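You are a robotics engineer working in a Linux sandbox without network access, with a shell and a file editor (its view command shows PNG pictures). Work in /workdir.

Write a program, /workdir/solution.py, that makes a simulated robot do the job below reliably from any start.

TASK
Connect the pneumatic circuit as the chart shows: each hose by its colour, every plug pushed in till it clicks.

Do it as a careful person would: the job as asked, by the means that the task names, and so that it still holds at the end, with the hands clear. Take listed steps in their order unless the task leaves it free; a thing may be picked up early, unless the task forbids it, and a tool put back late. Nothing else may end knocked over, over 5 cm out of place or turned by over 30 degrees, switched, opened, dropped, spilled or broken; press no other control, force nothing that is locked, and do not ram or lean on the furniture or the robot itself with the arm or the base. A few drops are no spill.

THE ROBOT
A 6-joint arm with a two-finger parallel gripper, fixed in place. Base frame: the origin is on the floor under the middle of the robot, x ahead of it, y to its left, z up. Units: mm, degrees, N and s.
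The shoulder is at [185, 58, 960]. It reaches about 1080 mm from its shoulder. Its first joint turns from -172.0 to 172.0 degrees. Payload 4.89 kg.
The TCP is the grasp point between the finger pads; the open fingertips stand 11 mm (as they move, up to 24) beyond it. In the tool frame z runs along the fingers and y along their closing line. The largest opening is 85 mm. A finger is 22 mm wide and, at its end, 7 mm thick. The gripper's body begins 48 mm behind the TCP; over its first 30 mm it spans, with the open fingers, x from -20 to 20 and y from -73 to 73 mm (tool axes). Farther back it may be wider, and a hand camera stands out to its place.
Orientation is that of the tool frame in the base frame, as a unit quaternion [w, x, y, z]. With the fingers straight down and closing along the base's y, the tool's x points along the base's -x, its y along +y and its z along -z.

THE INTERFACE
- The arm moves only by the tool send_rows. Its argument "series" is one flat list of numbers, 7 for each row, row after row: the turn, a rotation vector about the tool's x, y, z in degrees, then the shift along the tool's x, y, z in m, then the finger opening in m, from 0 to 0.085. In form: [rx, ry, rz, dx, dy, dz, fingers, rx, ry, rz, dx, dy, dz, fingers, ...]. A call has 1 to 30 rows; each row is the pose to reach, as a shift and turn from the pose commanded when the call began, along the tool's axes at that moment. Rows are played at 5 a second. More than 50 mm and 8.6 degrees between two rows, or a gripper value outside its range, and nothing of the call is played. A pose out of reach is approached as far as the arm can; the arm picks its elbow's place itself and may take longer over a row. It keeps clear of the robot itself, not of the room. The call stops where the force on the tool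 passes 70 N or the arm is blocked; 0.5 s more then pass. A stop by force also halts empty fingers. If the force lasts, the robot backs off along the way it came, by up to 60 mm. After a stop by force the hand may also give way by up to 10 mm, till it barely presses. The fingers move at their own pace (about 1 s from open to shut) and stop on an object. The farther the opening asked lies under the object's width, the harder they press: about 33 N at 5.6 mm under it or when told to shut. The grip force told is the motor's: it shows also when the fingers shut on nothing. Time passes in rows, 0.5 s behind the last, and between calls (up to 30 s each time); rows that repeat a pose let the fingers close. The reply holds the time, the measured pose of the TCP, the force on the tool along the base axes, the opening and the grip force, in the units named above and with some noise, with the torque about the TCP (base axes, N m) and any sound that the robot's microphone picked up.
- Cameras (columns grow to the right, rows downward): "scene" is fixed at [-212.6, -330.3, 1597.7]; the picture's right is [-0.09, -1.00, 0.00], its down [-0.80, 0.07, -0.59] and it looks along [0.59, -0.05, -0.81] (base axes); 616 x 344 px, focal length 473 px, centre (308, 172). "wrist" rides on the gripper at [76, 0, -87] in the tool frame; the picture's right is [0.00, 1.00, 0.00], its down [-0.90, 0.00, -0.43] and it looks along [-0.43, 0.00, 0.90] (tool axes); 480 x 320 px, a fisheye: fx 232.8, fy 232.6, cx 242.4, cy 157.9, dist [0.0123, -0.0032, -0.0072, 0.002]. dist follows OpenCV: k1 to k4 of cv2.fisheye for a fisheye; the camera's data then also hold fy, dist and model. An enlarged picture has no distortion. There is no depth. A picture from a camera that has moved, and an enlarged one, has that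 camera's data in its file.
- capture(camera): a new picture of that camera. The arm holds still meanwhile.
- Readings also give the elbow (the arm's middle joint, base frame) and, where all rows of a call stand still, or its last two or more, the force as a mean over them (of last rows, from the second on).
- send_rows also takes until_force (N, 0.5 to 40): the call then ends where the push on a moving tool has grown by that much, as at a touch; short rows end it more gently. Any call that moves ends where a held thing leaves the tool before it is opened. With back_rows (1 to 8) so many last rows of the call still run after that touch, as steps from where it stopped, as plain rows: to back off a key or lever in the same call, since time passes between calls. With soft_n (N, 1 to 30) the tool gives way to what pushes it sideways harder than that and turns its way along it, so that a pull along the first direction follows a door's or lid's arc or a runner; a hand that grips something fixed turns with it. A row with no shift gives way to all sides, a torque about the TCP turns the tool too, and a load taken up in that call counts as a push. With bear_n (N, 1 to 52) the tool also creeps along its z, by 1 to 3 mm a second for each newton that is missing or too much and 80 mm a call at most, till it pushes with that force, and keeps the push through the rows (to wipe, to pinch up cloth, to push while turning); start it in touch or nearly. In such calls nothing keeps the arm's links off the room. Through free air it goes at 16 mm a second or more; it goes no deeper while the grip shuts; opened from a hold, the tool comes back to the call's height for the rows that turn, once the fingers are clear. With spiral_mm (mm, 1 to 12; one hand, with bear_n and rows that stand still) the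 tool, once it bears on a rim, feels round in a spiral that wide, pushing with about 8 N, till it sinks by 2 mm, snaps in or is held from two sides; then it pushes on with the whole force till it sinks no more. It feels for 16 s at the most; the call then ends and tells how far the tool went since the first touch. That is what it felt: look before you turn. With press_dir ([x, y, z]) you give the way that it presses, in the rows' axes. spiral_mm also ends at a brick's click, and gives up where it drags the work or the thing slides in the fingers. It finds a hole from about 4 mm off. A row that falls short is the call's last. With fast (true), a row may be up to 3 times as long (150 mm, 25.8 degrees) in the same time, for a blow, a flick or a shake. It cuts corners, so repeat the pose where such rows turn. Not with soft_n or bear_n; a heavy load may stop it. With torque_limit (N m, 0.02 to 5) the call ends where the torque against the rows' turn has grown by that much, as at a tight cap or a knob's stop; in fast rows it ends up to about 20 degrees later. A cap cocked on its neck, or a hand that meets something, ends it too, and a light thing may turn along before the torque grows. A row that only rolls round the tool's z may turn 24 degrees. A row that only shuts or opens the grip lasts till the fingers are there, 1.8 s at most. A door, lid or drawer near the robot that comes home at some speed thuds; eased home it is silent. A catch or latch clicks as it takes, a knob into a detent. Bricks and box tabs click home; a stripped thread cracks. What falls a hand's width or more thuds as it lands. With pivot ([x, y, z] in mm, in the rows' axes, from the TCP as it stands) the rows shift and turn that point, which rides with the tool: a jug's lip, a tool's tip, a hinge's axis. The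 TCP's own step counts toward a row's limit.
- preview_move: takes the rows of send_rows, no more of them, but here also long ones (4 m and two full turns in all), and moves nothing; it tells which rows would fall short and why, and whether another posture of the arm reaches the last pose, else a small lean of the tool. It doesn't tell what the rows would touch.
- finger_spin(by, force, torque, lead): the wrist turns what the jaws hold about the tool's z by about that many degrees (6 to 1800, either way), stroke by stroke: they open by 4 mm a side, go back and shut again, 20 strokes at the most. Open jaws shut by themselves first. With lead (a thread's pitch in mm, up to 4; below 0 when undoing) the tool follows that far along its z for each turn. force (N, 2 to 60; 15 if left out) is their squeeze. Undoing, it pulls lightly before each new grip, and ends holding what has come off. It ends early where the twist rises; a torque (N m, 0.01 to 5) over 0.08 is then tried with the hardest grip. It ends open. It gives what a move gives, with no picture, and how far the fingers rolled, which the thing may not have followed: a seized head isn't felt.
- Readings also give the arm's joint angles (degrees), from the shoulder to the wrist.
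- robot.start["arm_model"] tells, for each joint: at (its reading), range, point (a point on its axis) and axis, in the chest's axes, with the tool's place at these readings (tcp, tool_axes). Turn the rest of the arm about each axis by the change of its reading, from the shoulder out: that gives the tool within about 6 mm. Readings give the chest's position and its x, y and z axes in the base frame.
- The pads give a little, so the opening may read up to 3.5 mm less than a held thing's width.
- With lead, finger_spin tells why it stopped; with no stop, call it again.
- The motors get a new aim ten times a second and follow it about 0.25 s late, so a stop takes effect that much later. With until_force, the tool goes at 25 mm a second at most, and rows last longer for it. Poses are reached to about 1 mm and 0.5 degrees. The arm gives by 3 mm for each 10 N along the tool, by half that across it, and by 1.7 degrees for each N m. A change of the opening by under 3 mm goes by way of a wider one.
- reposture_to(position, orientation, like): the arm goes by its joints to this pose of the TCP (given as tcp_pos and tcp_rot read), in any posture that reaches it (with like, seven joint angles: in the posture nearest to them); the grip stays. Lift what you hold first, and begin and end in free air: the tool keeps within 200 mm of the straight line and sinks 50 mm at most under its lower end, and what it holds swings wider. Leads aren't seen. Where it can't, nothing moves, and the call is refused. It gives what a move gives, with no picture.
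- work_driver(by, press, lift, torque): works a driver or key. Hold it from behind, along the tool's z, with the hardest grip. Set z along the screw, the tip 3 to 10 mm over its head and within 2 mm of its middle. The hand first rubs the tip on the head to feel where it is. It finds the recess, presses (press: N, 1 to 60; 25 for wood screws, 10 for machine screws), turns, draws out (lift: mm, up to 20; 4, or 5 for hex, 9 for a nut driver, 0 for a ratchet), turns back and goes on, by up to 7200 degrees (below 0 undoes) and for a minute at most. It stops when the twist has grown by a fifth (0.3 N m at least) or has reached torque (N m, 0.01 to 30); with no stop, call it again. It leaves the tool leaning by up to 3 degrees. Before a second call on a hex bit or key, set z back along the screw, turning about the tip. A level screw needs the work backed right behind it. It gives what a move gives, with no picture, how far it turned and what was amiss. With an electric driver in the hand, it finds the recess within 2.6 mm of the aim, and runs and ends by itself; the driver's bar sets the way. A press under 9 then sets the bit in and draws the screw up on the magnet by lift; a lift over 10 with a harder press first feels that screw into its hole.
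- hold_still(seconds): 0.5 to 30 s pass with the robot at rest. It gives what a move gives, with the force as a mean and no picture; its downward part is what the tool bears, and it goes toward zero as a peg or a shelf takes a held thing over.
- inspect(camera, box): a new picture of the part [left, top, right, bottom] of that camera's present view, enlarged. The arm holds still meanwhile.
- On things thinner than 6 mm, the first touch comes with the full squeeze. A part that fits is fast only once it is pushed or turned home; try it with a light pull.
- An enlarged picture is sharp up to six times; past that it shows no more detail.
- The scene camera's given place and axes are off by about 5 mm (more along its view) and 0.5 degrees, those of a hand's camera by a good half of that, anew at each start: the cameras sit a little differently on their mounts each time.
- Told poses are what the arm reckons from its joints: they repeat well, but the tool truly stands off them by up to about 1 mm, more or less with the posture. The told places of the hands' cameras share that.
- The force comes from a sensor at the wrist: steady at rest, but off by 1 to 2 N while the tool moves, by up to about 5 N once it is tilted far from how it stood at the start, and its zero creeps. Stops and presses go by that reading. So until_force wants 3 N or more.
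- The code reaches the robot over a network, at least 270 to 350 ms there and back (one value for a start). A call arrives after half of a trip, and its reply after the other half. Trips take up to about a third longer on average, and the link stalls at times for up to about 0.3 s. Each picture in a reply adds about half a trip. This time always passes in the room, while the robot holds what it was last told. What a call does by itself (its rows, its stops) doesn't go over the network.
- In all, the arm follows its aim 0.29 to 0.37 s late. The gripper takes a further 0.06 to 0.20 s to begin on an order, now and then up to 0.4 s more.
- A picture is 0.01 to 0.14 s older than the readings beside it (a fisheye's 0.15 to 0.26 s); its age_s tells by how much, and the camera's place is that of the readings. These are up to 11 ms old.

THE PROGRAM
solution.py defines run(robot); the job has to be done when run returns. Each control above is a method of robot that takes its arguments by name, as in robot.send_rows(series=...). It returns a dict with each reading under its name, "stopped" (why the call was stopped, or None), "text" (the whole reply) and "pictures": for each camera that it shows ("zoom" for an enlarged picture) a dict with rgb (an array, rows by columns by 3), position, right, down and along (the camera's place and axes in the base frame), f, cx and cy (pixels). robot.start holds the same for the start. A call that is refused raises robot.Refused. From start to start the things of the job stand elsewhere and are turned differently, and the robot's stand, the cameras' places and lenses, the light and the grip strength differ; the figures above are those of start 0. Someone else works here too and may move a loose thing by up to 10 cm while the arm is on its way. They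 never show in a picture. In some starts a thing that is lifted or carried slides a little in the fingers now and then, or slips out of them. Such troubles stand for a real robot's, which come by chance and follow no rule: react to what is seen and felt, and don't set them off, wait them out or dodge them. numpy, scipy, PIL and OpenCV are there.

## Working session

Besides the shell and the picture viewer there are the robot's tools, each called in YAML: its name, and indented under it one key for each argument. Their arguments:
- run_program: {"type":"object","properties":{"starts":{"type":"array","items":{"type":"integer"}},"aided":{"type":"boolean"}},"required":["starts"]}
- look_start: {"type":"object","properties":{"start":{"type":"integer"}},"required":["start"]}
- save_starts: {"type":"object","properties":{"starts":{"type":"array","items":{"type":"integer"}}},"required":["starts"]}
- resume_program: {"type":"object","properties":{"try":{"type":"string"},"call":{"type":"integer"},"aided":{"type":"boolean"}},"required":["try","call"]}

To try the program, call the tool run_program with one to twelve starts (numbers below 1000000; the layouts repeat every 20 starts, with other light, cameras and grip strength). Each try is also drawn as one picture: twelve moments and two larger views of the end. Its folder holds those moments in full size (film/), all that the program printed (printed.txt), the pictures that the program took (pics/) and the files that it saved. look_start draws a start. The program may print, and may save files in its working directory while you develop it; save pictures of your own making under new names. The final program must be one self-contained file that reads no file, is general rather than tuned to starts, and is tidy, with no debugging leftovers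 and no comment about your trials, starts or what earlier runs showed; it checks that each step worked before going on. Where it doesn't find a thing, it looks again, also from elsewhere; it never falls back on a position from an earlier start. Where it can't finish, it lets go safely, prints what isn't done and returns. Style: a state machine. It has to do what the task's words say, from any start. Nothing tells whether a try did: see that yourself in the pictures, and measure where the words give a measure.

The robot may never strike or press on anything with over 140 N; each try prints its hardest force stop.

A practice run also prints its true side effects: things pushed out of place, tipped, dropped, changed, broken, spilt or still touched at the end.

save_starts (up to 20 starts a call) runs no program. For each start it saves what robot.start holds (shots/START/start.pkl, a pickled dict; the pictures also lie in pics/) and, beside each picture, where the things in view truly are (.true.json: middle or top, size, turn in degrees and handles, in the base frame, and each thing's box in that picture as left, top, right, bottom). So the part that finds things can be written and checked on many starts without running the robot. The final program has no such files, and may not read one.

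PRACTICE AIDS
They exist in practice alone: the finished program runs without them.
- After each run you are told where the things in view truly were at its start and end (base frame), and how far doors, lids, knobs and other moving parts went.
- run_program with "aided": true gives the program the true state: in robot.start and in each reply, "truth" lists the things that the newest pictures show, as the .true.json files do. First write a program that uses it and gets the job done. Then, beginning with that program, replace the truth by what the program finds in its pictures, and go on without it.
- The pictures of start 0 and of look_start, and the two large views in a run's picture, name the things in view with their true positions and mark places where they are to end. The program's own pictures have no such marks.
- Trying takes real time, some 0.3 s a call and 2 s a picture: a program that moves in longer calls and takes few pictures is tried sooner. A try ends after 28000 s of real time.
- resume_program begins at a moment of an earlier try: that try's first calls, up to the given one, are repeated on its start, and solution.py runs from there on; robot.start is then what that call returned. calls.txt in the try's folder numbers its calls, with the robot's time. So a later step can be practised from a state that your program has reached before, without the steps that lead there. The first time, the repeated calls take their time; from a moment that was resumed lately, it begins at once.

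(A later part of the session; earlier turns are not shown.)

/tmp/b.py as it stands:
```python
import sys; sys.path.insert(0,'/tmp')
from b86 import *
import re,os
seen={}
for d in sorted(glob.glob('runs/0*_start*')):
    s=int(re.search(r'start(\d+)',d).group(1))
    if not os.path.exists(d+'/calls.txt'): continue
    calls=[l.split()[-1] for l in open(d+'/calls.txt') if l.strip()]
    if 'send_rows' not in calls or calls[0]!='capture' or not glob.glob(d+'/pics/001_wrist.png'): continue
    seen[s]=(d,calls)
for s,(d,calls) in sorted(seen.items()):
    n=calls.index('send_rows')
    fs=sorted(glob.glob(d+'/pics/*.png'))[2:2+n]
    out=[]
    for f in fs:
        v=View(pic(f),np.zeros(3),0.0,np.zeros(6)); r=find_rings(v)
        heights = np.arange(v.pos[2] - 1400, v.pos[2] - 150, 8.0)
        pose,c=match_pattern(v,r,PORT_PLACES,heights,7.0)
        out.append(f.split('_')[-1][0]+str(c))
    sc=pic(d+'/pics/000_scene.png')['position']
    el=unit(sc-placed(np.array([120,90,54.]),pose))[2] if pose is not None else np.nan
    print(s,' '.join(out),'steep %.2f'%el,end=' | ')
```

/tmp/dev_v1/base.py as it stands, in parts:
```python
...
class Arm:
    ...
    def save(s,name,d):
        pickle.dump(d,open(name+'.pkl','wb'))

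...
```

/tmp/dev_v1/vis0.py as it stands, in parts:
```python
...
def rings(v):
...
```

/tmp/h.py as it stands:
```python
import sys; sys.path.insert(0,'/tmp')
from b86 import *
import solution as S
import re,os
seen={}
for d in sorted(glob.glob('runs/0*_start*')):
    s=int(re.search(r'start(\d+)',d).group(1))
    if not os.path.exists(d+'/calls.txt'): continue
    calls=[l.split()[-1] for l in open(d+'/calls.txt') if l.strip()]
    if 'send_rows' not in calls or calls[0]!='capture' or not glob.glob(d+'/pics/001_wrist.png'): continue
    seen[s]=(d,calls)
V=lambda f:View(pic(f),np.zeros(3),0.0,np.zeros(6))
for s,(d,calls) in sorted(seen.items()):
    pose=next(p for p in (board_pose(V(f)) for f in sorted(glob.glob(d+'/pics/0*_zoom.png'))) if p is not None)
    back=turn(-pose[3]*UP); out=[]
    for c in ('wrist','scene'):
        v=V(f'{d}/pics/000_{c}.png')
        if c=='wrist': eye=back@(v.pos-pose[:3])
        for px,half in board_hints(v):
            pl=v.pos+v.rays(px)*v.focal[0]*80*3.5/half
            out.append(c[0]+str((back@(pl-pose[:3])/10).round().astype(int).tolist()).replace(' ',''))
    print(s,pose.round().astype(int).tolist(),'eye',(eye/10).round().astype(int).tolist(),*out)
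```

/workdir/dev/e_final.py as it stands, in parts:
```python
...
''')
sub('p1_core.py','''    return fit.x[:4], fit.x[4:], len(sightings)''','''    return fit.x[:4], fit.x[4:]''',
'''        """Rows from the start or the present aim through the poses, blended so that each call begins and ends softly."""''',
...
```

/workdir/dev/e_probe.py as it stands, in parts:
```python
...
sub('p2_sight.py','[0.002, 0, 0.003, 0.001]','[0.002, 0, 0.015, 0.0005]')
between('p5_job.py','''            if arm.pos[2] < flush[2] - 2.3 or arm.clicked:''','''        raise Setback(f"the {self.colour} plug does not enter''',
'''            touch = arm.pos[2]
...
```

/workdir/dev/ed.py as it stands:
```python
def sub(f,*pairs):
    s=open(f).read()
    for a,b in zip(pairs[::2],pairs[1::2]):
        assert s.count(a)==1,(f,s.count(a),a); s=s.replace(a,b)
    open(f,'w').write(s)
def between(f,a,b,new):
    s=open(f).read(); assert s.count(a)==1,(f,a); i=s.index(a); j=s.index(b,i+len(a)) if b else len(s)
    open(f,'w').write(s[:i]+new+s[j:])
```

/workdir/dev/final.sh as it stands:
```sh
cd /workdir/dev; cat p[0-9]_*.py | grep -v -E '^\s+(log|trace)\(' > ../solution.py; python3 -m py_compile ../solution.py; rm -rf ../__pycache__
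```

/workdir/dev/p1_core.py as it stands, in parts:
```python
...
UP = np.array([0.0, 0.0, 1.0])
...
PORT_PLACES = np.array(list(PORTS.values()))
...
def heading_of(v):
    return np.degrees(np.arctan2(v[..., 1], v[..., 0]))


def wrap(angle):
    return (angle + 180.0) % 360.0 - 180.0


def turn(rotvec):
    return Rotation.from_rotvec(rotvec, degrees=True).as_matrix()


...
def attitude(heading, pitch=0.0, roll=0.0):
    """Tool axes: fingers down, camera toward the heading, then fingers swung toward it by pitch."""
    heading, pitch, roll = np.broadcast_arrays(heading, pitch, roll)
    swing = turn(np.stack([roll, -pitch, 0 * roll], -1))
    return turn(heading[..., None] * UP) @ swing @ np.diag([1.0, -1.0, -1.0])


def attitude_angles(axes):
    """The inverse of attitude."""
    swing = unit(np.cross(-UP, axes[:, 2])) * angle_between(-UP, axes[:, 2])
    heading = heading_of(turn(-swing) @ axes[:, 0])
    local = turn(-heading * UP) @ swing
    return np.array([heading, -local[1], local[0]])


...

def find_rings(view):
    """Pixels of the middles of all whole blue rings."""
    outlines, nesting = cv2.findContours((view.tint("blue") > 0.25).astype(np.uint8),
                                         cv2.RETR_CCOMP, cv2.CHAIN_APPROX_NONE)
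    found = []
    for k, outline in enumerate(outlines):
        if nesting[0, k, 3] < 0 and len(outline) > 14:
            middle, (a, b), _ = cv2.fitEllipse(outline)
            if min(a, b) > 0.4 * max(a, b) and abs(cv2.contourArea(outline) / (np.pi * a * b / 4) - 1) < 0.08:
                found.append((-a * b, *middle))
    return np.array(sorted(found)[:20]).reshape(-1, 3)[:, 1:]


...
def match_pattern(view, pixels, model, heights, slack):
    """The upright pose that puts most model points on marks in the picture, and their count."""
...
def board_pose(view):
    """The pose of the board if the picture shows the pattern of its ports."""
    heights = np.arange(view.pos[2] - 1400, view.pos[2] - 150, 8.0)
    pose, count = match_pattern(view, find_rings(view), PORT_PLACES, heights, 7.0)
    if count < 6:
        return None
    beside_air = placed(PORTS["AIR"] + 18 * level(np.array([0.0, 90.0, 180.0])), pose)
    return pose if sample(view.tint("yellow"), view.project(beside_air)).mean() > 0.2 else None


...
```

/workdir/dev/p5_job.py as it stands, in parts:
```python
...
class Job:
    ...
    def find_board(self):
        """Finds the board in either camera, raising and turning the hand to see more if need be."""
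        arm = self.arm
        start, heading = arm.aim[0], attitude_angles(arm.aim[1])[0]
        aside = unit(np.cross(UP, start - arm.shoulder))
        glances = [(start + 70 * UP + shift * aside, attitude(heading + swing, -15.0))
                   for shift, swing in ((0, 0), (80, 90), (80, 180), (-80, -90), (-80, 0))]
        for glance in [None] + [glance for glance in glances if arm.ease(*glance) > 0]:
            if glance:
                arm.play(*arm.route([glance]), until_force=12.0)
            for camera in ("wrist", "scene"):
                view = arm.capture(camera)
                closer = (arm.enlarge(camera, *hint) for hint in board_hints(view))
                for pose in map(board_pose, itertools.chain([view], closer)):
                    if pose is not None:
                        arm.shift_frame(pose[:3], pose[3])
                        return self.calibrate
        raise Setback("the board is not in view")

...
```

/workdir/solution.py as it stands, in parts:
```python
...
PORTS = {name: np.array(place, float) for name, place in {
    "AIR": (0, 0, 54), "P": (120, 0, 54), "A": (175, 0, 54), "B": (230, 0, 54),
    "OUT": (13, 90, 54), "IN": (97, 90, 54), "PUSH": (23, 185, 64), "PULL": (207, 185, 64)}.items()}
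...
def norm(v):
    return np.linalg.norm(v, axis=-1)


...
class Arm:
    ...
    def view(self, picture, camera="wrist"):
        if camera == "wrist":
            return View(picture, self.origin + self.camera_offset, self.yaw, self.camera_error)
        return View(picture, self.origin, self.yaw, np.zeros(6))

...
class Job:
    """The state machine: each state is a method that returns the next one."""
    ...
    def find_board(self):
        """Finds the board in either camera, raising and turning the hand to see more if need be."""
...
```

```bash
cd /workdir/dev; python3 - <<'E'
from ed import *
sub('p1_core.py',
'''def find_rings(view):
    """Pixels of the middles of all whole blue rings."""''',
'''def find_rings(view, flattest=0.4):
    """Pixels of the middles of all whole blue rings that show no flatter than this ratio."""''',
'min(a, b) > 0.4 * max(a, b)','min(a, b) > flattest * max(a, b)',
'match_pattern(view, find_rings(view), PORT_PLACES, heights, 7.0)','match_pattern(view, find_rings(view, flattest=0.2), PORT_PLACES, heights, 7.0)')
between('p5_job.py','        """Finds the board in either camera','        for glance in [None]',
'''        """Finds the board in either camera; if need be the hand rises, swings toward the middle and turns all round."""
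        arm = self.arm
        out, heading = arm.aim[0] - arm.shoulder, attitude_angles(arm.aim[1])[0]
        perch = arm.shoulder + turn(-0.15 * wrap(heading_of(out) + arm.yaw) * UP) @ out + 70 * UP
        glances = [(perch, attitude(heading + swing)) for swing in range(0, 360, 45)]
''')
E
sh final.sh; cd ..; awk 'length>120' solution.py; diff solution.py dev/final_v2.py; sed -i 's/r=find_rings(v)/r=find_rings(v,0.2)/' /tmp/b.py; python3 /tmp/b.py | tr '|' '\n' | grep -E "^ (8[0-9]|25|36|42|59) " ; cat > /tmp/fp.py <<'E'
exec(open('/tmp/h.py').read().split('for s,(d,calls) in sorted')[0])
n=bad=0
for s,(d,calls) in sorted(seen.items()):
    fs=sorted(glob.glob(d+'/pics/0*.png'))[:22]
    ps=[(f,board_pose(V(f))) for f in fs]; ps=[(f,p) for f,p in ps if p is not None]
    m=np.median([p for f,p in ps],0)
    for f,p in ps:
        n+=1
        if (np.abs(p-m)>[20,20,20,2]).any(): bad+=1; print(f,(p-m).round())
print(n,bad)
E
python3 /tmp/fp.py
```

```text
434,435c434,435
< def find_rings(view, flattest=0.4):
<     """Pixels of the middles of all whole blue rings that show no flatter than this ratio."""
---
> def find_rings(view):
>     """Pixels of the middles of all whole blue rings."""
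442c442
<             if min(a, b) > flattest * max(a, b) and abs(cv2.contourArea(outline) / (np.pi * a * b / 4) - 1) < 0.08:
---
>             if min(a, b) > 0.4 * max(a, b) and abs(cv2.contourArea(outline) / (np.pi * a * b / 4) - 1) < 0.08:
482c482
<     pose, count = match_pattern(view, find_rings(view, flattest=0.2), PORT_PLACES, heights, 7.0)
---
>     pose, count = match_pattern(view, find_rings(view), PORT_PLACES, heights, 7.0)
1346c1346
<         """Finds the board in either camera; if need be the hand rises, swings toward the middle and turns all round."""
---
>         """Finds the board in either camera, raising and turning the hand to see more if need be."""
1348,1350c1348,1351
<         out, heading = arm.aim[0] - arm.shoulder, attitude_angles(arm.aim[1])[0]
<         perch = arm.shoulder + turn(-0.15 * wrap(heading_of(out) + arm.yaw) * UP) @ out + 70 * UP
<         glances = [(perch, attitude(heading + swing)) for swing in range(0, 360, 45)]
---
>         start, heading = arm.aim[0], attitude_angles(arm.aim[1])[0]
>         aside = unit(np.cross(UP, start - arm.shoulder))
>         glances = [(start + 70 * UP + shift * aside, attitude(heading + swing, -15.0))
>                    for shift, swing in ((0, 0), (80, 90), (80, 180), (-80, -90), (-80, 0))]
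 25 w0 z6 z0 s3 z0 z6 steep 0.71 
 36 w0 z5 s3 z8 steep 0.57 
 42 w0 z4 z3 s0 z8 steep 0.80 
 59 w0 s0 z0 z7 steep 0.98 
 80 w5 z7 steep 0.69 
 81 w0 z6 s0 z0 steep nan 
 82 w7 steep 0.84 
 83 w4 s0 z8 steep 0.59 
 84 w0 z6 steep 0.66 
 85 w7 steep 0.63 
 86 w0 z5 s0 z7 z4 steep 0.43 
 87 w8 steep 0.56 
 88 w0 z6 steep 0.62 
 89 w0 z5 s0 z7 steep 0.61 
runs/020_start36/pics/004_zoom.png [-13.  10.  21.   0.]
360 1
```

```bash
cd /workdir; cp solution.py dev/final_v3.py; cat >> solution.py <<'E'


def run(robot):
    global board_pose
    job = Job(robot)
    real, found = board_pose, []
    def blind(view):
        found.append(("w" if view.bulge is not None else "z" if view.rgb.shape[1] < 600 else "s") + ("+" if real(view) is not None else "-"))
    board_pose = blind
    capture = job.arm.capture
    job.arm.capture = lambda camera: (found.append("|") if camera == "wrist" else None) or capture(camera)
    try:
        job.find_board()
    except Setback as e:
        print(e)
    print("".join(found))
    board_pose = real
    job.find_board()()()
    print(job.circuit)
E
```

```text
(no output)
```

run_program:
  starts: [11,30,65,86,24,28]

```text
start 11: the program ran to its end; ended at 81 s after 63 calls; force stops 0; side effects: none; picture: runs/038_start11/film.png
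truly, at the start (base frame, mm): red hose middle [145.0, -751.0, 743.0]; red hose plug middle [111.0, -649.0, 747.0], turned -147.0 degrees; red hose plug middle [67.0, -677.0, 747.0], turned -147.0 degrees; blue hose middle [645.0, -127.0, 743.0]; blue hose plug middle [584.0, -38.0, 747.0], turned -132.0 degrees; blue hose plug middle [549.0, -77.0, 747.0], turned -132.0 degrees; black hose middle [285.0, -652.0, 743.0]; black hose plug middle [201.0, -580.0, 747.0], turned -110.0 degrees; black hose plug middle [184.0, -629.0, 747.0], turned -110.0 degrees; orange hose middle [666.0, -282.0, 743.0]; orange hose plug middle [589.0, -206.0, 747.0], turned -120.0 degrees; orange hose plug middle [563.0, -251.0, 747.0], turned -120.0 degrees
truly, at the end (base frame, mm): red hose middle [145.0, -751.0, 743.0]; red hose plug middle [111.0, -649.0, 747.0], turned -147.0 degrees; red hose plug middle [67.0, -677.0, 747.0], turned -147.0 degrees; blue hose middle [645.0, -127.0, 743.0]; blue hose plug middle [584.0, -38.0, 747.0], turned -132.0 degrees; blue hose plug middle [549.0, -77.0, 747.0], turned -132.0 degrees; black hose middle [285.0, -652.0, 743.0]; black hose plug middle [201.0, -580.0, 747.0], turned -110.0 degrees; black hose plug middle [184.0, -629.0, 747.0], turned -110.0 degrees; orange hose middle [666.0, -282.0, 743.0]; orange hose plug middle [589.0, -206.0, 747.0], turned -120.0 degrees; orange hose plug middle [563.0, -251.0, 747.0], turned -120.0 degrees; circuit chart middle [677.0, -563.0, 873.0], turned -135.0 degrees
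the board is not in view
|w-z+z-s+s+s-|w-z+z-s+s+s-|w-z+s+s+s-|w-z+s+s+s-|w-s+s+s-|w-s+s+s-|w+z+z-s+s+s-|w-z+s+s+s-
{'orange': ['B', 'PULL'], 'black': ['OUT', 'PUSH'], 'blue': ['A', 'IN'], 'red': ['AIR', 'P']}

start 30: the program ran to its end; ended at 71 s after 68 calls; force stops 0; side effects: none; picture: runs/038_start30/film.png
truly, at the start (base frame, mm): red hose middle [229.0, -769.0, 743.0]; red hose plug middle [187.0, -671.0, 747.0], turned -143.0 degrees; red hose plug middle [145.0, -703.0, 747.0], turned -143.0 degrees; blue hose middle [591.0, -186.0, 743.0]; blue hose plug middle [569.0, -81.0, 747.0], turned -154.0 degrees; blue hose plug middle [522.0, -104.0, 747.0], turned -154.0 degrees; black hose middle [272.0, -675.0, 743.0]; black hose plug middle [217.0, -582.0, 747.0], turned -136.0 degrees; black hose plug middle [180.0, -618.0, 747.0], turned -136.0 degrees; orange hose middle [583.0, -299.0, 743.0]; orange hose plug middle [533.0, -203.0, 747.0], turned -139.0 degrees; orange hose plug middle [494.0, -238.0, 747.0], turned -139.0 degrees
truly, at the end (base frame, mm): red hose middle [229.0, -769.0, 743.0]; red hose plug middle [187.0, -671.0, 747.0], turned -143.0 degrees; red hose plug middle [145.0, -703.0, 747.0], turned -143.0 degrees; blue hose middle [591.0, -186.0, 743.0]; blue hose plug middle [569.0, -81.0, 747.0], turned -154.0 degrees; blue hose plug middle [522.0, -104.0, 747.0], turned -154.0 degrees; black hose middle [272.0, -675.0, 743.0]; black hose plug middle [217.0, -582.0, 747.0], turned -136.0 degrees; black hose plug middle [180.0, -618.0, 747.0], turned -136.0 degrees; orange hose middle [583.0, -299.0, 743.0]; orange hose plug middle [533.0, -203.0, 747.0], turned -139.0 degrees; orange hose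 plug middle [494.0, -238.0, 747.0], turned -139.0 degrees; circuit chart middle [702.0, -623.0, 873.0], turned -130.0 degrees
the board is not in view
|w-z+z-s-s+s-|w-z+z-s-s+s-|w-s-s+s-|w-s-s+s-|w-z+s-s+s-|w-s-s+s-|w-z+s-s+s-|w-z-z-s-s+s-|w-z+z-s-s+s-
{'orange': ['B', 'PULL'], 'black': ['OUT', 'PUSH'], 'blue': ['A', 'IN'], 'red': ['AIR', 'P']}

start 65: the program ran to its end; ended at 83 s after 66 calls; force stops 0; side effects: none; picture: runs/038_start65/film.png
truly, at the start (base frame, mm): red hose middle [370.0, -591.0, 743.0]; red hose plug middle [305.0, -505.0, 747.0], turned -129.0 degrees; red hose plug middle [272.0, -546.0, 747.0], turned -129.0 degrees; blue hose middle [821.0, -160.0, 743.0]; blue hose plug middle [748.0, -81.0, 747.0], turned -123.0 degrees; blue hose plug middle [719.0, -125.0, 747.0], turned -123.0 degrees; black hose middle [394.0, -468.0, 743.0]; black hose plug middle [314.0, -390.0, 747.0], turned -106.0 degrees; black hose plug middle [300.0, -440.0, 747.0], turned -106.0 degrees; orange hose middle [675.0, -100.0, 743.0]; orange hose plug middle [623.0, -12.0, 747.0], turned -145.0 degrees; orange hose plug middle [580.0, -42.0, 747.0], turned -145.0 degrees; yellow cloth middle [100.0, -656.0, 757.0], its own corners [[224.0, -639.0, 745.0], [105.0, -520.0, 745.0], [-21.0, -657.0, 745.0], [117.0, -775.0, 745.0]], 45% lying open; grey wash tub middle [165.0, -716.0, 762.0], turned -135.0 degrees; blue cloth middle [230.0, -777.0, 757.0], its own corners [[356.0, -772.0, 745.0], [205.0, -685.0, 745.0], [103.0, -787.0, 745.0], [209.0, -897.0, 745.0]], 44% lying open
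truly, at the end (base frame, mm): red hose middle [370.0, -591.0, 743.0]; red hose plug middle [305.0, -505.0, 747.0], turned -129.0 degrees; red hose plug middle [272.0, -546.0, 747.0], turned -129.0 degrees; blue hose middle [821.0, -160.0, 743.0]; blue hose plug middle [748.0, -81.0, 747.0], turned -123.0 degrees; blue hose plug middle [719.0, -125.0, 747.0], turned -123.0 degrees; black hose middle [394.0, -468.0, 743.0]; black hose plug middle [314.0, -390.0, 747.0], turned -106.0 degrees; black hose plug middle [300.0, -440.0, 747.0], turned -106.0 degrees; orange hose middle [675.0, -100.0, 743.0]; circuit chart middle [710.0, -551.0, 873.0], turned -133.0 degrees
the board is not in view
|w-s-s+s-|w-z-s-s+s-|w-z+s-s+s-|w-z-s-s+s-|w-z-s-s+s-|w-s-s+s-|w-s-s+s-|w-z+s-s+s-|w-z+z-s-s+s-
{'orange': ['B', 'PULL'], 'black': ['OUT', 'PUSH'], 'blue': ['A', 'IN'], 'red': ['AIR', 'P']}

start 86: the program ran to its end; ended at 75 s after 64 calls; force stops 0; side effects: none; picture: runs/038_start86/film.png
truly, at the start (base frame, mm): red hose middle [189.0, -637.0, 760.0]; red hose plug middle [84.0, -620.0, 747.0], turned 74.0 degrees; red hose plug middle [96.0, -671.0, 747.0], turned 107.0 degrees; blue hose middle [679.0, -158.0, 743.0]; blue hose plug middle [635.0, -60.0, 747.0], turned -142.0 degrees; blue hose plug middle [594.0, -91.0, 747.0], turned -142.0 degrees; black hose middle [208.0, -612.0, 765.0]; black hose plug middle [217.0, -504.0, 748.0], turned -39.0 degrees; black hose plug middle [179.0, -520.0, 747.0], turned -168.0 degrees; orange hose middle [640.0, -306.0, 743.0]; orange hose plug middle [599.0, -216.0, 747.0], turned -156.0 degrees; yellow cloth middle [-6.0, -762.0, 757.0], its own corners [[118.0, -745.0, 745.0],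 [-1.0, -626.0, 745.0], [-127.0, -763.0, 745.0], [10.0, -881.0, 745.0]], 45% lying open; grey wash tub middle [59.0, -822.0, 762.0], turned -135.0 degrees
truly, at the end (base frame, mm): red hose middle [189.0, -637.0, 760.0]; red hose plug middle [84.0, -620.0, 747.0], turned 74.0 degrees; red hose plug middle [96.0, -671.0, 747.0], turned 107.0 degrees; blue hose middle [679.0, -158.0, 743.0]; blue hose plug middle [635.0, -60.0, 747.0], turned -142.0 degrees; blue hose plug middle [594.0, -91.0, 747.0], turned -142.0 degrees; black hose middle [208.0, -612.0, 765.0]; black hose plug middle [217.0, -504.0, 748.0], turned -39.0 degrees; black hose plug middle [179.0, -520.0, 747.0], turned -168.0 degrees; orange hose middle [640.0, -306.0, 743.0]; orange hose plug middle [599.0, -216.0, 747.0], turned -156.0 degrees; orange hose plug middle [552.0, -237.0, 747.0], turned -156.0 degrees; circuit chart middle [584.0, -675.0, 873.0], turned -147.0 degrees
the board is not in view
|w-z-s-s+s-|w-z-z-s-s+s-|w-z+z-s-s+s-|w+z+s-s+s-|w-s-s+s-|w-z-s-s+s-|w+z+z-s-s+s-|w+z+s-s+s-
{'orange': ['B', 'PULL'], 'black': ['OUT', 'PUSH'], 'blue': ['A', 'IN'], 'red': ['AIR', 'P']}

start 24: the program ran to its end; ended at 76 s after 73 calls; force stops 0; side effects: none; picture: runs/038_start24/film.png
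truly, at the start (base frame, mm): red hose middle [252.0, -714.0, 743.0]; red hose plug middle [170.0, -645.0, 747.0], turned -116.0 degrees; red hose plug middle [147.0, -692.0, 747.0], turned -116.0 degrees; blue hose middle [770.0, -216.0, 743.0]; blue hose plug middle [736.0, -114.0, 747.0], turned -148.0 degrees; blue hose plug middle [692.0, -142.0, 747.0], turned -148.0 degrees; black hose middle [290.0, -599.0, 743.0]; black hose plug middle [237.0, -505.0, 747.0], turned -137.0 degrees; black hose plug middle [200.0, -541.0, 747.0], turned -137.0 degrees; orange hose middle [750.0, -325.0, 743.0]; orange hose plug middle [666.0, -257.0, 747.0], turned -115.0 degrees; orange hose plug middle [644.0, -303.0, 747.0], turned -115.0 degrees
truly, at the end (base frame, mm): red hose middle [252.0, -714.0, 743.0]; red hose plug middle [170.0, -645.0, 747.0], turned -116.0 degrees; red hose plug middle [147.0, -692.0, 747.0], turned -116.0 degrees; blue hose middle [770.0, -216.0, 743.0]; blue hose plug middle [736.0, -114.0, 747.0], turned -148.0 degrees; blue hose plug middle [692.0, -142.0, 747.0], turned -148.0 degrees; black hose middle [290.0, -599.0, 743.0]; black hose plug middle [237.0, -505.0, 747.0], turned -137.0 degrees; black hose plug middle [200.0, -541.0, 747.0], turned -137.0 degrees; orange hose middle [750.0, -325.0, 743.0]; orange hose plug middle [666.0, -257.0, 747.0], turned -115.0 degrees; orange hose plug middle [644.0, -303.0, 747.0], turned -115.0 degrees; circuit chart middle [723.0, -667.0, 873.0], turned -127.0 degrees
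the board is not in view
|w-z+z-s-s+s-|w-z+z-s-s+s-|w-s-s+s-|w-s-s+s-|w-s-s+s-|w-z-z-s-s+s-|w-z-s-s+s-|w-z+z-s-s+s-|w-z-z-s-s+s-
{'orange': ['B', 'PULL'], 'black': ['OUT', 'PUSH'], 'blue': ['A', 'IN'], 'red': ['AIR', 'P']}

start 28: the program ran to its end; ended at 71 s after 56 calls; force stops 0; side effects: none; picture: runs/038_start28/film.png
truly, at the start (base frame, mm): red hose middle [288.0, -572.0, 743.0]; red hose plug middle [247.0, -473.0, 747.0], turned -143.0 degrees; red hose plug middle [205.0, -504.0, 747.0], turned -143.0 degrees; blue hose middle [806.0, -78.0, 743.0]; blue hose plug middle [742.0, 8.0, 747.0], turned -130.0 degrees; blue hose plug middle [709.0, -32.0, 747.0], turned -130.0 degrees; black hose middle [390.0, -522.0, 743.0]; black hose plug middle [348.0, -423.0, 747.0], turned -143.0 degrees; black hose plug middle [307.0, -454.0, 747.0], turned -143.0 degrees; orange hose middle [782.0, -150.0, 743.0]; orange hose plug middle [696.0, -86.0, 747.0], turned -113.0 degrees; orange hose plug middle [676.0, -133.0, 747.0], turned -113.0 degrees; yellow cloth middle [136.0, -691.0, 757.0], its own corners [[260.0, -675.0, 745.0], [140.0, -555.0, 745.0], [15.0, -693.0, 745.0], [152.0, -810.0, 745.0]], 45% lying open; lens cleaner bottle middle [-28.0, -757.0, 784.0], turned -135.0 degrees; grey wash tub middle [200.0, -752.0, 762.0], turned -135.0 degrees
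truly, at the end (base frame, mm): red hose middle [288.0, -572.0, 743.0]; red hose plug middle [247.0, -473.0, 747.0], turned -143.0 degrees; red hose plug middle [205.0, -504.0, 747.0], turned -143.0 degrees; blue hose middle [806.0, -78.0, 743.0]; black hose middle [390.0, -522.0, 743.0]; black hose plug middle [348.0, -423.0, 747.0], turned -143.0 degrees; black hose plug middle [307.0, -454.0, 747.0], turned -143.0 degrees; orange hose middle [782.0, -150.0, 743.0]; orange hose plug middle [676.0, -133.0, 747.0], turned -113.0 degrees
the board is not in view
|w-z+s-s+s-|w-z-z+s-s-|w-z-z-s-s-|w-z+s-s-|w-s-s-|w-s-s-|w-z+z-s-s-|w-z+s-s-
{'orange': ['B', 'PULL'], 'black': ['OUT', 'PUSH'], 'blue': ['A', 'IN'], 'red': ['AIR', 'P']}
```

```bash
cd /workdir; cp dev/final_v3.py solution.py; tail -15 solution.py; wc -l solution.py
```

```text
        self.go((HUB + 110 * UP, attitude(FRONT)), jaws=85.0)


def run(robot):
    job = Job(robot)
    state = job.find_board
    while state and sum(job.setbacks.values()) < TRIES + 5:
        try:
            state = state()
        except (Setback, robot.Refused) as setback:
            print("Setback:", setback)
            job.setbacks[job.colour] += 1
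            state = job.recover
    missing = [port for port in PORTS if port not in job.room.seated]
    print(f"Not done: no plug is in {', '.join(missing)}." if missing else "All eight plugs have clicked in.")
1638 solution.py
```

run_program:
  starts: [90,91,92,93,94,95,96,97,98,99]

```text
start 90: the program ran to its end; ended at 763 s after 351 calls; force stops 0; side effects: none; picture: runs/039_start90/film.png
truly, at the start (base frame, mm): red hose middle [229.0, -769.0, 743.0]; red hose plug middle [187.0, -671.0, 747.0], turned -143.0 degrees; red hose plug middle [145.0, -703.0, 747.0], turned -143.0 degrees; blue hose middle [591.0, -186.0, 743.0]; blue hose plug middle [569.0, -81.0, 747.0], turned -154.0 degrees; blue hose plug middle [522.0, -104.0, 747.0], turned -154.0 degrees; black hose middle [272.0, -675.0, 743.0]; black hose plug middle [217.0, -582.0, 747.0], turned -136.0 degrees; black hose plug middle [180.0, -618.0, 747.0], turned -136.0 degrees; orange hose middle [583.0, -299.0, 743.0]; orange hose plug middle [533.0, -203.0, 747.0], turned -139.0 degrees; orange hose plug middle [494.0, -238.0, 747.0], turned -139.0 degrees; circuit chart middle [702.0, -623.0, 873.0], turned -130.0 degrees
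truly, at the end (base frame, mm): red hose middle [442.0, -369.0, 843.0]; red hose plug middle [436.0, -301.0, 805.0], turned -75.0 degrees; red hose plug middle [351.0, -386.0, 805.0], turned -51.0 degrees; blue hose middle [404.0, -456.0, 812.0]; blue hose plug middle [312.0, -425.0, 805.0], turned 165.0 degrees; blue hose plug middle [430.0, -434.0, 805.0], turned -158.0 degrees; black hose middle [535.0, -459.0, 827.0]; black hose plug middle [490.0, -374.0, 805.0], turned -106.0 degrees; black hose plug middle [550.0, -448.0, 815.0], turned 104.0 degrees; orange hose middle [338.0, -554.0, 814.0]; orange hose plug middle [273.0, -464.0, 805.0], turned 175.0 degrees; orange hose plug middle [420.0, -579.0, 815.0], turned 136.0 degrees
All eight plugs have clicked in.

start 91: the program ran to its end; ended at 765 s after 356 calls; force stops 0; side effects: none; picture: runs/039_start91/film.png
truly, at the start (base frame, mm): red hose middle [145.0, -751.0, 743.0]; red hose plug middle [111.0, -649.0, 747.0], turned -147.0 degrees; red hose plug middle [67.0, -677.0, 747.0], turned -147.0 degrees; blue hose middle [645.0, -127.0, 743.0]; blue hose plug middle [584.0, -38.0, 747.0], turned -132.0 degrees; blue hose plug middle [549.0, -77.0, 747.0], turned -132.0 degrees; black hose middle [285.0, -652.0, 743.0]; black hose plug middle [201.0, -580.0, 747.0], turned -110.0 degrees; black hose plug middle [184.0, -629.0, 747.0], turned -110.0 degrees; orange hose middle [666.0, -282.0, 743.0]; orange hose plug middle [589.0, -206.0, 747.0], turned -120.0 degrees; orange hose plug middle [563.0, -251.0, 747.0], turned -120.0 degrees
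truly, at the end (base frame, mm): red hose middle [448.0, -361.0, 843.0]; red hose plug middle [436.0, -301.0, 806.0], turned -69.0 degrees; red hose plug middle [351.0, -386.0, 806.0], turned -1.0 degrees; blue hose middle [414.0, -396.0, 825.0]; blue hose plug middle [313.0, -426.0, 806.0], turned -135.0 degrees; blue hose plug middle [431.0, -434.0, 806.0], turned -106.0 degrees; black hose middle [575.0, -408.0, 817.0]; black hose plug middle [491.0, -374.0, 806.0], turned -154.0 degrees; black hose plug middle [551.0, -448.0, 816.0], turned -81.0 degrees; orange hose middle [329.0, -566.0, 839.0]; orange hose plug middle [273.0, -463.0, 805.0], turned 53.0 degrees; orange hose plug middle [420.0, -579.0, 815.0], turned -151.0 degrees
All eight plugs have clicked in.

start 92: the program ran to its end; ended at 734 s after 362 calls; force stops 0; side effects: none; picture: runs/039_start92/film.png
truly, at the start (base frame, mm): red hose middle [290.0, -554.0, 743.0]; red hose plug middle [209.0, -483.0, 747.0], turned -117.0 degrees; red hose plug middle [185.0, -529.0, 747.0], turned -117.0 degrees; blue hose middle [756.0, -179.0, 745.0]; blue hose plug middle [743.0, -75.0, 747.0], turned -161.0 degrees; blue hose plug middle [702.0, -85.0, 747.0], turned -163.0 degrees; black hose middle [383.0, -531.0, 743.0]; black hose plug middle [303.0, -454.0, 747.0], turned -108.0 degrees; black hose plug middle [287.0, -503.0, 747.0], turned -108.0 degrees; orange hose middle [748.0, -203.0, 745.0]; orange hose plug middle [668.0, -126.0, 747.0], turned -123.0 degrees; orange hose plug middle [644.0, -183.0, 747.0], turned -117.0 degrees
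truly, at the end (base frame, mm): red hose middle [569.0, -307.0, 842.0]; red hose plug middle [491.0, -315.0, 806.0], turned -159.0 degrees; red hose plug middle [577.0, -231.0, 805.0], turned -90.0 degrees; blue hose middle [548.0, -322.0, 815.0]; blue hose plug middle [452.0, -354.0, 806.0], turned -123.0 degrees; blue hose plug middle [572.0, -363.0, 805.0], turned -106.0 degrees; black hose middle [705.0, -351.0, 813.0]; black hose plug middle [691.0, -378.0, 815.0], turned -89.0 degrees; black hose plug middle [631.0, -303.0, 806.0], turned -32.0 degrees; orange hose middle [477.0, -496.0, 824.0]; orange hose plug middle [561.0, -508.0, 815.0], turned -167.0 degrees; orange hose plug middle [414.0, -393.0, 805.0], turned -106.0 degrees
All eight plugs have clicked in.

start 93: the program ran to its end; ended at 761 s after 352 calls; force stops 0; side effects: none; picture: runs/039_start93/film.png
truly, at the start (base frame, mm): red hose middle [162.0, -666.0, 743.0]; red hose plug middle [78.0, -599.0, 747.0], turned -115.0 degrees; red hose plug middle [56.0, -646.0, 747.0], turned -115.0 degrees; blue hose middle [745.0, -252.0, 743.0]; blue hose plug middle [674.0, -170.0, 747.0], turned -126.0 degrees; blue hose plug middle [644.0, -213.0, 747.0], turned -126.0 degrees; black hose middle [280.0, -663.0, 743.0]; black hose plug middle [239.0, -563.0, 747.0], turned -144.0 degrees; black hose plug middle [198.0, -594.0, 747.0], turned -144.0 degrees; orange hose middle [676.0, -322.0, 743.0]; orange hose plug middle [607.0, -240.0, 747.0], turned -126.0 degrees; orange hose plug middle [576.0, -281.0, 747.0], turned -126.0 degrees
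truly, at the end (base frame, mm): red hose middle [442.0, -365.0, 844.0]; red hose plug middle [436.0, -301.0, 805.0], turned -61.0 degrees; red hose plug middle [350.0, -386.0, 805.0], turned -52.0 degrees; blue hose middle [411.0, -392.0, 826.0]; blue hose plug middle [312.0, -425.0, 805.0], turned -136.0 degrees; blue hose plug middle [431.0, -434.0, 805.0], turned -100.0 degrees; black hose middle [567.0, -432.0, 824.0]; black hose plug middle [550.0, -448.0, 815.0], turned -90.0 degrees; black hose plug middle [490.0, -374.0, 805.0], turned -90.0 degrees; orange hose middle [330.0, -570.0, 828.0]; orange hose plug middle [420.0, -579.0, 816.0], turned -168.0 degrees; orange hose plug middle [273.0, -464.0, 805.0], turned -145.0 degrees
All eight plugs have clicked in.

start 94: the program ran to its end; ended at 796 s after 391 calls; force stops 0; side effects: none; picture: runs/039_start94/film.png
truly, at the start (base frame, mm): red hose middle [298.0, -649.0, 745.0]; red hose plug middle [222.0, -571.0, 747.0], turned -125.0 degrees; red hose plug middle [197.0, -616.0, 747.0], turned -121.0 degrees; blue hose middle [764.0, -355.0, 744.0]; blue hose plug middle [717.0, -262.0, 747.0], turned -145.0 degrees; black hose middle [346.0, -623.0, 745.0]; black hose plug middle [329.0, -526.0, 748.0], turned 2.0 degrees; black hose plug middle [268.0, -553.0, 747.0], turned 53.0 degrees; orange hose middle [719.0, -254.0, 743.0]; orange hose plug middle [674.0, -157.0, 747.0], turned -141.0 degrees; orange hose plug middle [634.0, -189.0, 747.0], turned -141.0 degrees
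truly, at the end (base frame, mm): red hose middle [483.0, -333.0, 864.0]; red hose plug middle [577.0, -301.0, 806.0], turned -110.0 degrees; red hose plug middle [492.0, -386.0, 805.0], turned -11.0 degrees; blue hose middle [513.0, -471.0, 869.0]; blue hose plug middle [572.0, -434.0, 805.0], turned -112.0 degrees; blue hose plug middle [454.0, -425.0, 805.0], turned 62.0 degrees; black hose middle [659.0, -467.0, 839.0]; black hose plug middle [691.0, -449.0, 816.0], turned -122.0 degrees; black hose plug middle [632.0, -374.0, 805.0], turned 83.0 degrees; orange hose middle [483.0, -558.0, 815.0]; orange hose plug middle [562.0, -579.0, 816.0], turned -170.0 degrees; orange hose plug middle [415.0, -464.0, 805.0], turned -56.0 degrees
Setback: a move ended early (stopped in row 13: the held thing left the tool; the commanded pose is now the measured one)
All eight plugs have clicked in.

start 95: the program ran to its end; ended at 761 s after 366 calls; force stops 0; side effects: none; picture: runs/039_start95/film.png
truly, at the start (base frame, mm): red hose middle [312.0, -638.0, 743.0]; red hose plug middle [294.0, -532.0, 747.0], turned -156.0 degrees; red hose plug middle [246.0, -552.0, 747.0], turned -156.0 degrees; blue hose middle [842.0, -43.0, 743.0]; blue hose plug middle [738.0, -14.0, 747.0], turned -120.0 degrees; black hose middle [434.0, -524.0, 743.0]; black hose plug middle [375.0, -434.0, 747.0], turned -133.0 degrees; black hose plug middle [339.0, -472.0, 747.0], turned -133.0 degrees; orange hose middle [813.0, -253.0, 743.0]; orange hose plug middle [756.0, -162.0, 747.0], turned -134.0 degrees; orange hose plug middle [720.0, -199.0, 747.0], turned -134.0 degrees
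truly, at the end (base frame, mm): red hose middle [621.0, -270.0, 844.0]; red hose plug middle [613.0, -195.0, 805.0], turned -121.0 degrees; red hose plug middle [528.0, -280.0, 805.0], turned 25.0 degrees; blue hose middle [581.0, -280.0, 837.0]; blue hose plug middle [607.0, -328.0, 805.0], turned 44.0 degrees; blue hose plug middle [489.0, -319.0, 805.0], turned 169.0 degrees; black hose middle [731.0, -324.0, 835.0]; black hose plug middle [727.0, -342.0, 815.0], turned -52.0 degrees; black hose plug middle [666.0, -268.0, 805.0], turned -111.0 degrees; orange hose middle [514.0, -460.0, 823.0]; orange hose plug middle [597.0, -472.0, 815.0], turned -150.0 degrees; orange hose plug middle [450.0, -358.0, 805.0], turned -107.0 degrees
All eight plugs have clicked in.

start 96: the program ran to its end; ended at 732 s after 366 calls; force stops 0; side effects: none; picture: runs/039_start96/film.png
truly, at the start (base frame, mm): red hose middle [208.0, -627.0, 743.0]; red hose plug middle [133.0, -550.0, 747.0], turned -122.0 degrees; red hose plug middle [105.0, -594.0, 747.0], turned -122.0 degrees; blue hose middle [746.0, -117.0, 743.0]; blue hose plug middle [667.0, -44.0, 747.0], turned -119.0 degrees; blue hose plug middle [642.0, -90.0, 747.0], turned -119.0 degrees; black hose middle [327.0, -633.0, 743.0]; black hose plug middle [271.0, -542.0, 747.0], turned -135.0 degrees; black hose plug middle [235.0, -579.0, 747.0], turned -135.0 degrees; orange hose middle [702.0, -279.0, 743.0]; orange hose plug middle [634.0, -195.0, 747.0], turned -127.0 degrees; orange hose plug middle [603.0, -237.0, 747.0], turned -127.0 degrees; yellow cloth middle [-6.0, -762.0, 757.0], its own corners [[118.0, -745.0, 745.0], [-1.0, -626.0, 745.0], [-127.0, -763.0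, 745.0], [10.0, -881.0, 745.0]], 45% lying open
truly, at the end (base frame, mm): red hose middle [467.0, -332.0, 830.0]; red hose plug middle [386.0, -351.0, 805.0], turned -88.0 degrees; red hose plug middle [471.0, -266.0, 805.0], turned -61.0 degrees; blue hose middle [424.0, -336.0, 817.0]; blue hose plug middle [347.0, -389.0, 805.0], turned -118.0 degrees; blue hose plug middle [466.0, -398.0, 805.0], turned -46.0 degrees; black hose middle [608.0, -368.0, 815.0]; black hose plug middle [525.0, -339.0, 805.0], turned -156.0 degrees; black hose plug middle [585.0, -413.0, 816.0], turned -89.0 degrees; orange hose middle [362.0, -533.0, 850.0]; orange hose plug middle [309.0, -429.0, 805.0], turned 33.0 degrees; orange hose plug middle [455.0, -543.0, 815.0], turned -151.0 degrees
All eight plugs have clicked in.

start 97: the program ran to its end; ended at 850 s after 372 calls; force stops 0; side effects: none; picture: runs/039_start97/film.png
truly, at the start (base frame, mm): red hose middle [295.0, -760.0, 743.0]; red hose plug middle [258.0, -659.0, 747.0], turned -146.0 degrees; red hose plug middle [215.0, -688.0, 747.0], turned -146.0 degrees; blue hose middle [757.0, -181.0, 743.0]; blue hose plug middle [707.0, -86.0, 747.0], turned -139.0 degrees; blue hose plug middle [668.0, -120.0, 747.0], turned -139.0 degrees; black hose middle [286.0, -603.0, 743.0]; black hose plug middle [213.0, -524.0, 747.0], turned -124.0 degrees; black hose plug middle [184.0, -567.0, 747.0], turned -124.0 degrees; orange hose middle [689.0, -337.0, 743.0]; orange hose plug middle [633.0, -245.0, 747.0], turned -135.0 degrees; yellow cloth middle [30.0, -797.0, 757.0], its own corners [[154.0, -781.0, 745.0], [34.0, -661.0, 745.0], [-91.0, -799.0, 745.0], [46.0, -916.0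, 745.0]], 45% lying open
truly, at the end (base frame, mm): red hose middle [504.0, -379.0, 843.0]; red hose plug middle [422.0, -386.0, 805.0], turned -138.0 degrees; red hose plug middle [507.0, -301.0, 805.0], turned -97.0 degrees; blue hose middle [478.0, -388.0, 848.0]; blue hose plug middle [501.0, -434.0, 806.0], turned 48.0 degrees; blue hose plug middle [383.0, -425.0, 805.0], turned -180.0 degrees; black hose middle [648.0, -393.0, 826.0]; black hose plug middle [621.0, -448.0, 816.0], turned -84.0 degrees; black hose plug middle [562.0, -374.0, 806.0], turned 4.0 degrees; orange hose middle [411.0, -552.0, 813.0]; orange hose plug middle [344.0, -464.0, 805.0], turned 175.0 degrees; orange hose plug middle [491.0, -578.0, 815.0], turned 136.0 degrees
All eight plugs have clicked in.

start 98: the program ran to its end; ended at 877 s after 426 calls; force stops 0; side effects: none; picture: runs/039_start98/film.png
truly, at the start (base frame, mm): red hose middle [203.0, -733.0, 743.0]; red hose plug middle [165.0, -633.0, 747.0], turned -145.0 degrees; red hose plug middle [122.0, -662.0, 747.0], turned -145.0 degrees; blue hose middle [732.0, -205.0, 743.0]; blue hose plug middle [643.0, -145.0, 747.0], turned -110.0 degrees; blue hose plug middle [625.0, -194.0, 747.0], turned -110.0 degrees; black hose middle [241.0, -618.0, 743.0]; black hose plug middle [179.0, -531.0, 747.0], turned -131.0 degrees; black hose plug middle [145.0, -570.0, 747.0], turned -131.0 degrees; orange hose middle [583.0, -283.0, 743.0]; orange hose plug middle [523.0, -194.0, 747.0], turned -132.0 degrees; orange hose plug middle [489.0, -232.0, 747.0], turned -132.0 degrees; yellow cloth middle [-41.0, -797.0, 757.0], its own corners [[83.0, -781.0, 745.0], [-37.0, -661.0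, 745.0], [-162.0, -799.0, 745.0], [-25.0, -916.0, 745.0]], 45% lying open
truly, at the end (base frame, mm): red hose middle [443.0, -370.0, 846.0]; red hose plug middle [436.0, -301.0, 805.0], turned -74.0 degrees; red hose plug middle [351.0, -386.0, 805.0], turned -24.0 degrees; blue hose middle [396.0, -380.0, 825.0]; blue hose plug middle [312.0, -424.0, 806.0], turned -178.0 degrees; blue hose plug middle [431.0, -434.0, 805.0], turned -42.0 degrees; black hose middle [567.0, -431.0, 824.0]; black hose plug middle [550.0, -448.0, 815.0], turned -49.0 degrees; black hose plug middle [490.0, -374.0, 805.0], turned -106.0 degrees; orange hose middle [338.0, -562.0, 818.0]; orange hose plug middle [420.0, -579.0, 815.0], turned -163.0 degrees; orange hose plug middle [273.0, -464.0, 805.0], turned -77.0 degrees
All eight plugs have clicked in.

start 99: the program ran to its end; ended at 752 s after 367 calls; force stops 0; side effects: none; picture: runs/039_start99/film.png
truly, at the start (base frame, mm): red hose middle [218.0, -571.0, 743.0]; red hose plug middle [158.0, -481.0, 747.0], turned -132.0 degrees; red hose plug middle [124.0, -520.0, 747.0], turned -132.0 degrees; blue hose middle [829.0, -158.0, 743.0]; blue hose plug middle [768.0, -68.0, 747.0], turned -132.0 degrees; blue hose plug middle [734.0, -107.0, 747.0], turned -132.0 degrees; black hose middle [327.0, -488.0, 743.0]; black hose plug middle [239.0, -421.0, 747.0], turned -107.0 degrees; black hose plug middle [224.0, -471.0, 747.0], turned -107.0 degrees; orange hose middle [657.0, -159.0, 743.0]; orange hose plug middle [630.0, -56.0, 747.0], turned -153.0 degrees; orange hose plug middle [583.0, -79.0, 747.0], turned -153.0 degrees; circuit chart middle [763.0, -539.0, 873.0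], turned -142.0 degrees
truly, at the end (base frame, mm): red hose middle [540.0, -271.0, 844.0]; red hose plug middle [457.0, -280.0, 805.0], turned -159.0 degrees; red hose plug middle [542.0, -195.0, 805.0], turned -62.0 degrees; blue hose middle [516.0, -292.0, 821.0]; blue hose plug middle [418.0, -318.0, 806.0], turned 164.0 degrees; blue hose plug middle [537.0, -327.0, 805.0], turned -95.0 degrees; black hose middle [674.0, -330.0, 826.0]; black hose plug middle [656.0, -342.0, 815.0], turned -75.0 degrees; black hose plug middle [596.0, -268.0, 805.0], turned -97.0 degrees; orange hose middle [439.0, -462.0, 832.0]; orange hose plug middle [526.0, -472.0, 815.0], turned -157.0 degrees; orange hose plug middle [379.0, -357.0, 805.0], turned -140.0 degrees
All eight plugs have clicked in.
```

```bash
cd /workdir; ls runs/039_start94/film; python3 - <<'E'
from PIL import Image, ImageDraw
import glob
W=400;H=400
im=Image.new('RGB',(W*5,H*2))
for k,s in enumerate(range(90,100)):
    f=sorted(glob.glob(f'runs/039_start{s}/pics/*_zoom.png'))[-1]
    i=Image.open(f).convert('RGB'); i.thumbnail((W,H)); ImageDraw.Draw(i).text((3,3),str(s)+' '+f.split('/')[-1],fill=(255,0,255)); im.paste(i,(k%5*W,k//5*H))
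im.save('/tmp/ends.png')
import numpy as np,sys
sys.dont_write_bytecode=True
from solution import PORTS,turn,UP
E={90:[(436,-301,805),(351,-386,805),(312,-425,805),(430,-434,805),(490,-374,805),(550,-448,815),(273,-464,805),(420,-579,815)],
91:[(436,-301,806),(351,-386,806),(313,-426,806),(431,-434,806),(491,-374,806),(551,-448,816),(273,-463,805),(420,-579,815)],
92:[(577,-231,805),(491,-315,806),(452,-354,806),(572,-363,805),(691,-378,815),(631,-303,806),(561,-508,815),(414,-393,805)],
93:[(436,-301,805),(350,-386,805),(312,-425,805),(431,-434,805),(550,-448,815),(490,-374,805),(420,-579,816),(273,-464,805)],
94:[(577,-301,806),(492,-386,805),(572,-434,805),(454,-425,805),(691,-449,816),(632,-374,805),(562,-579,816),(415,-464,805)],
95:[(613,-195,805),(528,-280,805),(607,-328,805),(489,-319,805),(727,-342,815),(666,-268,805),(597,-472,815),(450,-358,805)],
96:[(471,-266,805),(386,-351,805),(347,-389,805),(466,-398,805),(525,-339,805),(585,-413,816),(309,-429,805),(455,-543,815)],
97:[(507,-301,805),(422,-386,805),(501,-434,806),(383,-425,805),(621,-448,816),(562,-374,806),(344,-464,805),(491,-578,815)],
98:[(436,-301,805),(351,-386,805),(312,-424,806),(431,-434,805),(550,-448,815),(490,-374,805),(420,-579,815),(273,-464,805)],
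99:[(542,-195,805),(457,-280,805),(418,-318,806),(537,-327,805),(656,-342,815),(596,-268,805),(526,-472,815),(379,-357,805)]}
for s,P in E.items():
    P=np.array(P,float); L=(P-[*P[0,:2],740])@turn(-135*UP)-11*UP
    n=[min(PORTS,key=lambda k:np.linalg.norm(PORTS[k]-p)) for p in L]
    print(s,dict(zip(('red','blue','black','orange'),(sorted(n[i:i+2]) for i in (0,2,4,6)))),'max off',np.abs([PORTS[k]-p for k,p in zip(n,L)]).max(0).round(1))
E
rm -rf __pycache__; cmp solution.py runs/039_start99/solution.py && echo "same as tried"; grep -n -i -E "open\(|truth|pickle|start [0-9]|trial|debug|TODO|log\(|trace\(" solution.py; python3 -m pyflakes solution.py 2>&1 | head
```

```text
00_0s.png
01_38s.png
02_62s.png
03_100s.png
04_148s.png
05_185s.png
06_266s.png
07_333s.png
08_463s.png
09_635s.png
10_708s.png
11_796s.png
90 {'red': ['AIR', 'P'], 'blue': ['A', 'IN'], 'black': ['OUT', 'PUSH'], 'orange': ['B', 'PULL']} max off [1.3 0.4 0. ]
91 {'red': ['AIR', 'P'], 'blue': ['A', 'IN'], 'black': ['OUT', 'PUSH'], 'orange': ['B', 'PULL']} max off [0.9 1.4 1. ]
92 {'red': ['AIR', 'P'], 'blue': ['A', 'IN'], 'black': ['OUT', 'PUSH'], 'orange': ['B', 'PULL']} max off [0.4 1.4 1. ]
93 {'red': ['AIR', 'P'], 'blue': ['A', 'IN'], 'black': ['OUT', 'PUSH'], 'orange': ['B', 'PULL']} max off [0.9 0.7 1. ]
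94 {'red': ['AIR', 'P'], 'blue': ['A', 'IN'], 'black': ['OUT', 'PUSH'], 'orange': ['B', 'PULL']} max off [1. 1. 1.]
95 {'red': ['AIR', 'P'], 'blue': ['A', 'IN'], 'black': ['OUT', 'PUSH'], 'orange': ['B', 'PULL']} max off [1.3 0.9 0. ]
96 {'red': ['AIR', 'P'], 'blue': ['A', 'IN'], 'black': ['OUT', 'PUSH'], 'orange': ['B', 'PULL']} max off [0.4 0.7 1. ]
97 {'red': ['AIR', 'P'], 'blue': ['A', 'IN'], 'black': ['OUT', 'PUSH'], 'orange': ['B', 'PULL']} max off [1.3 0.5 1. ]
98 {'red': ['AIR', 'P'], 'blue': ['A', 'IN'], 'black': ['OUT', 'PUSH'], 'orange': ['B', 'PULL']} max off [0.9 0.7 1. ]
99 {'red': ['AIR', 'P'], 'blue': ['A', 'IN'], 'black': ['OUT', 'PUSH'], 'orange': ['B', 'PULL']} max off [0.4 0.7 1. ]
same as tried
python3.13: No module named pyflakes
```

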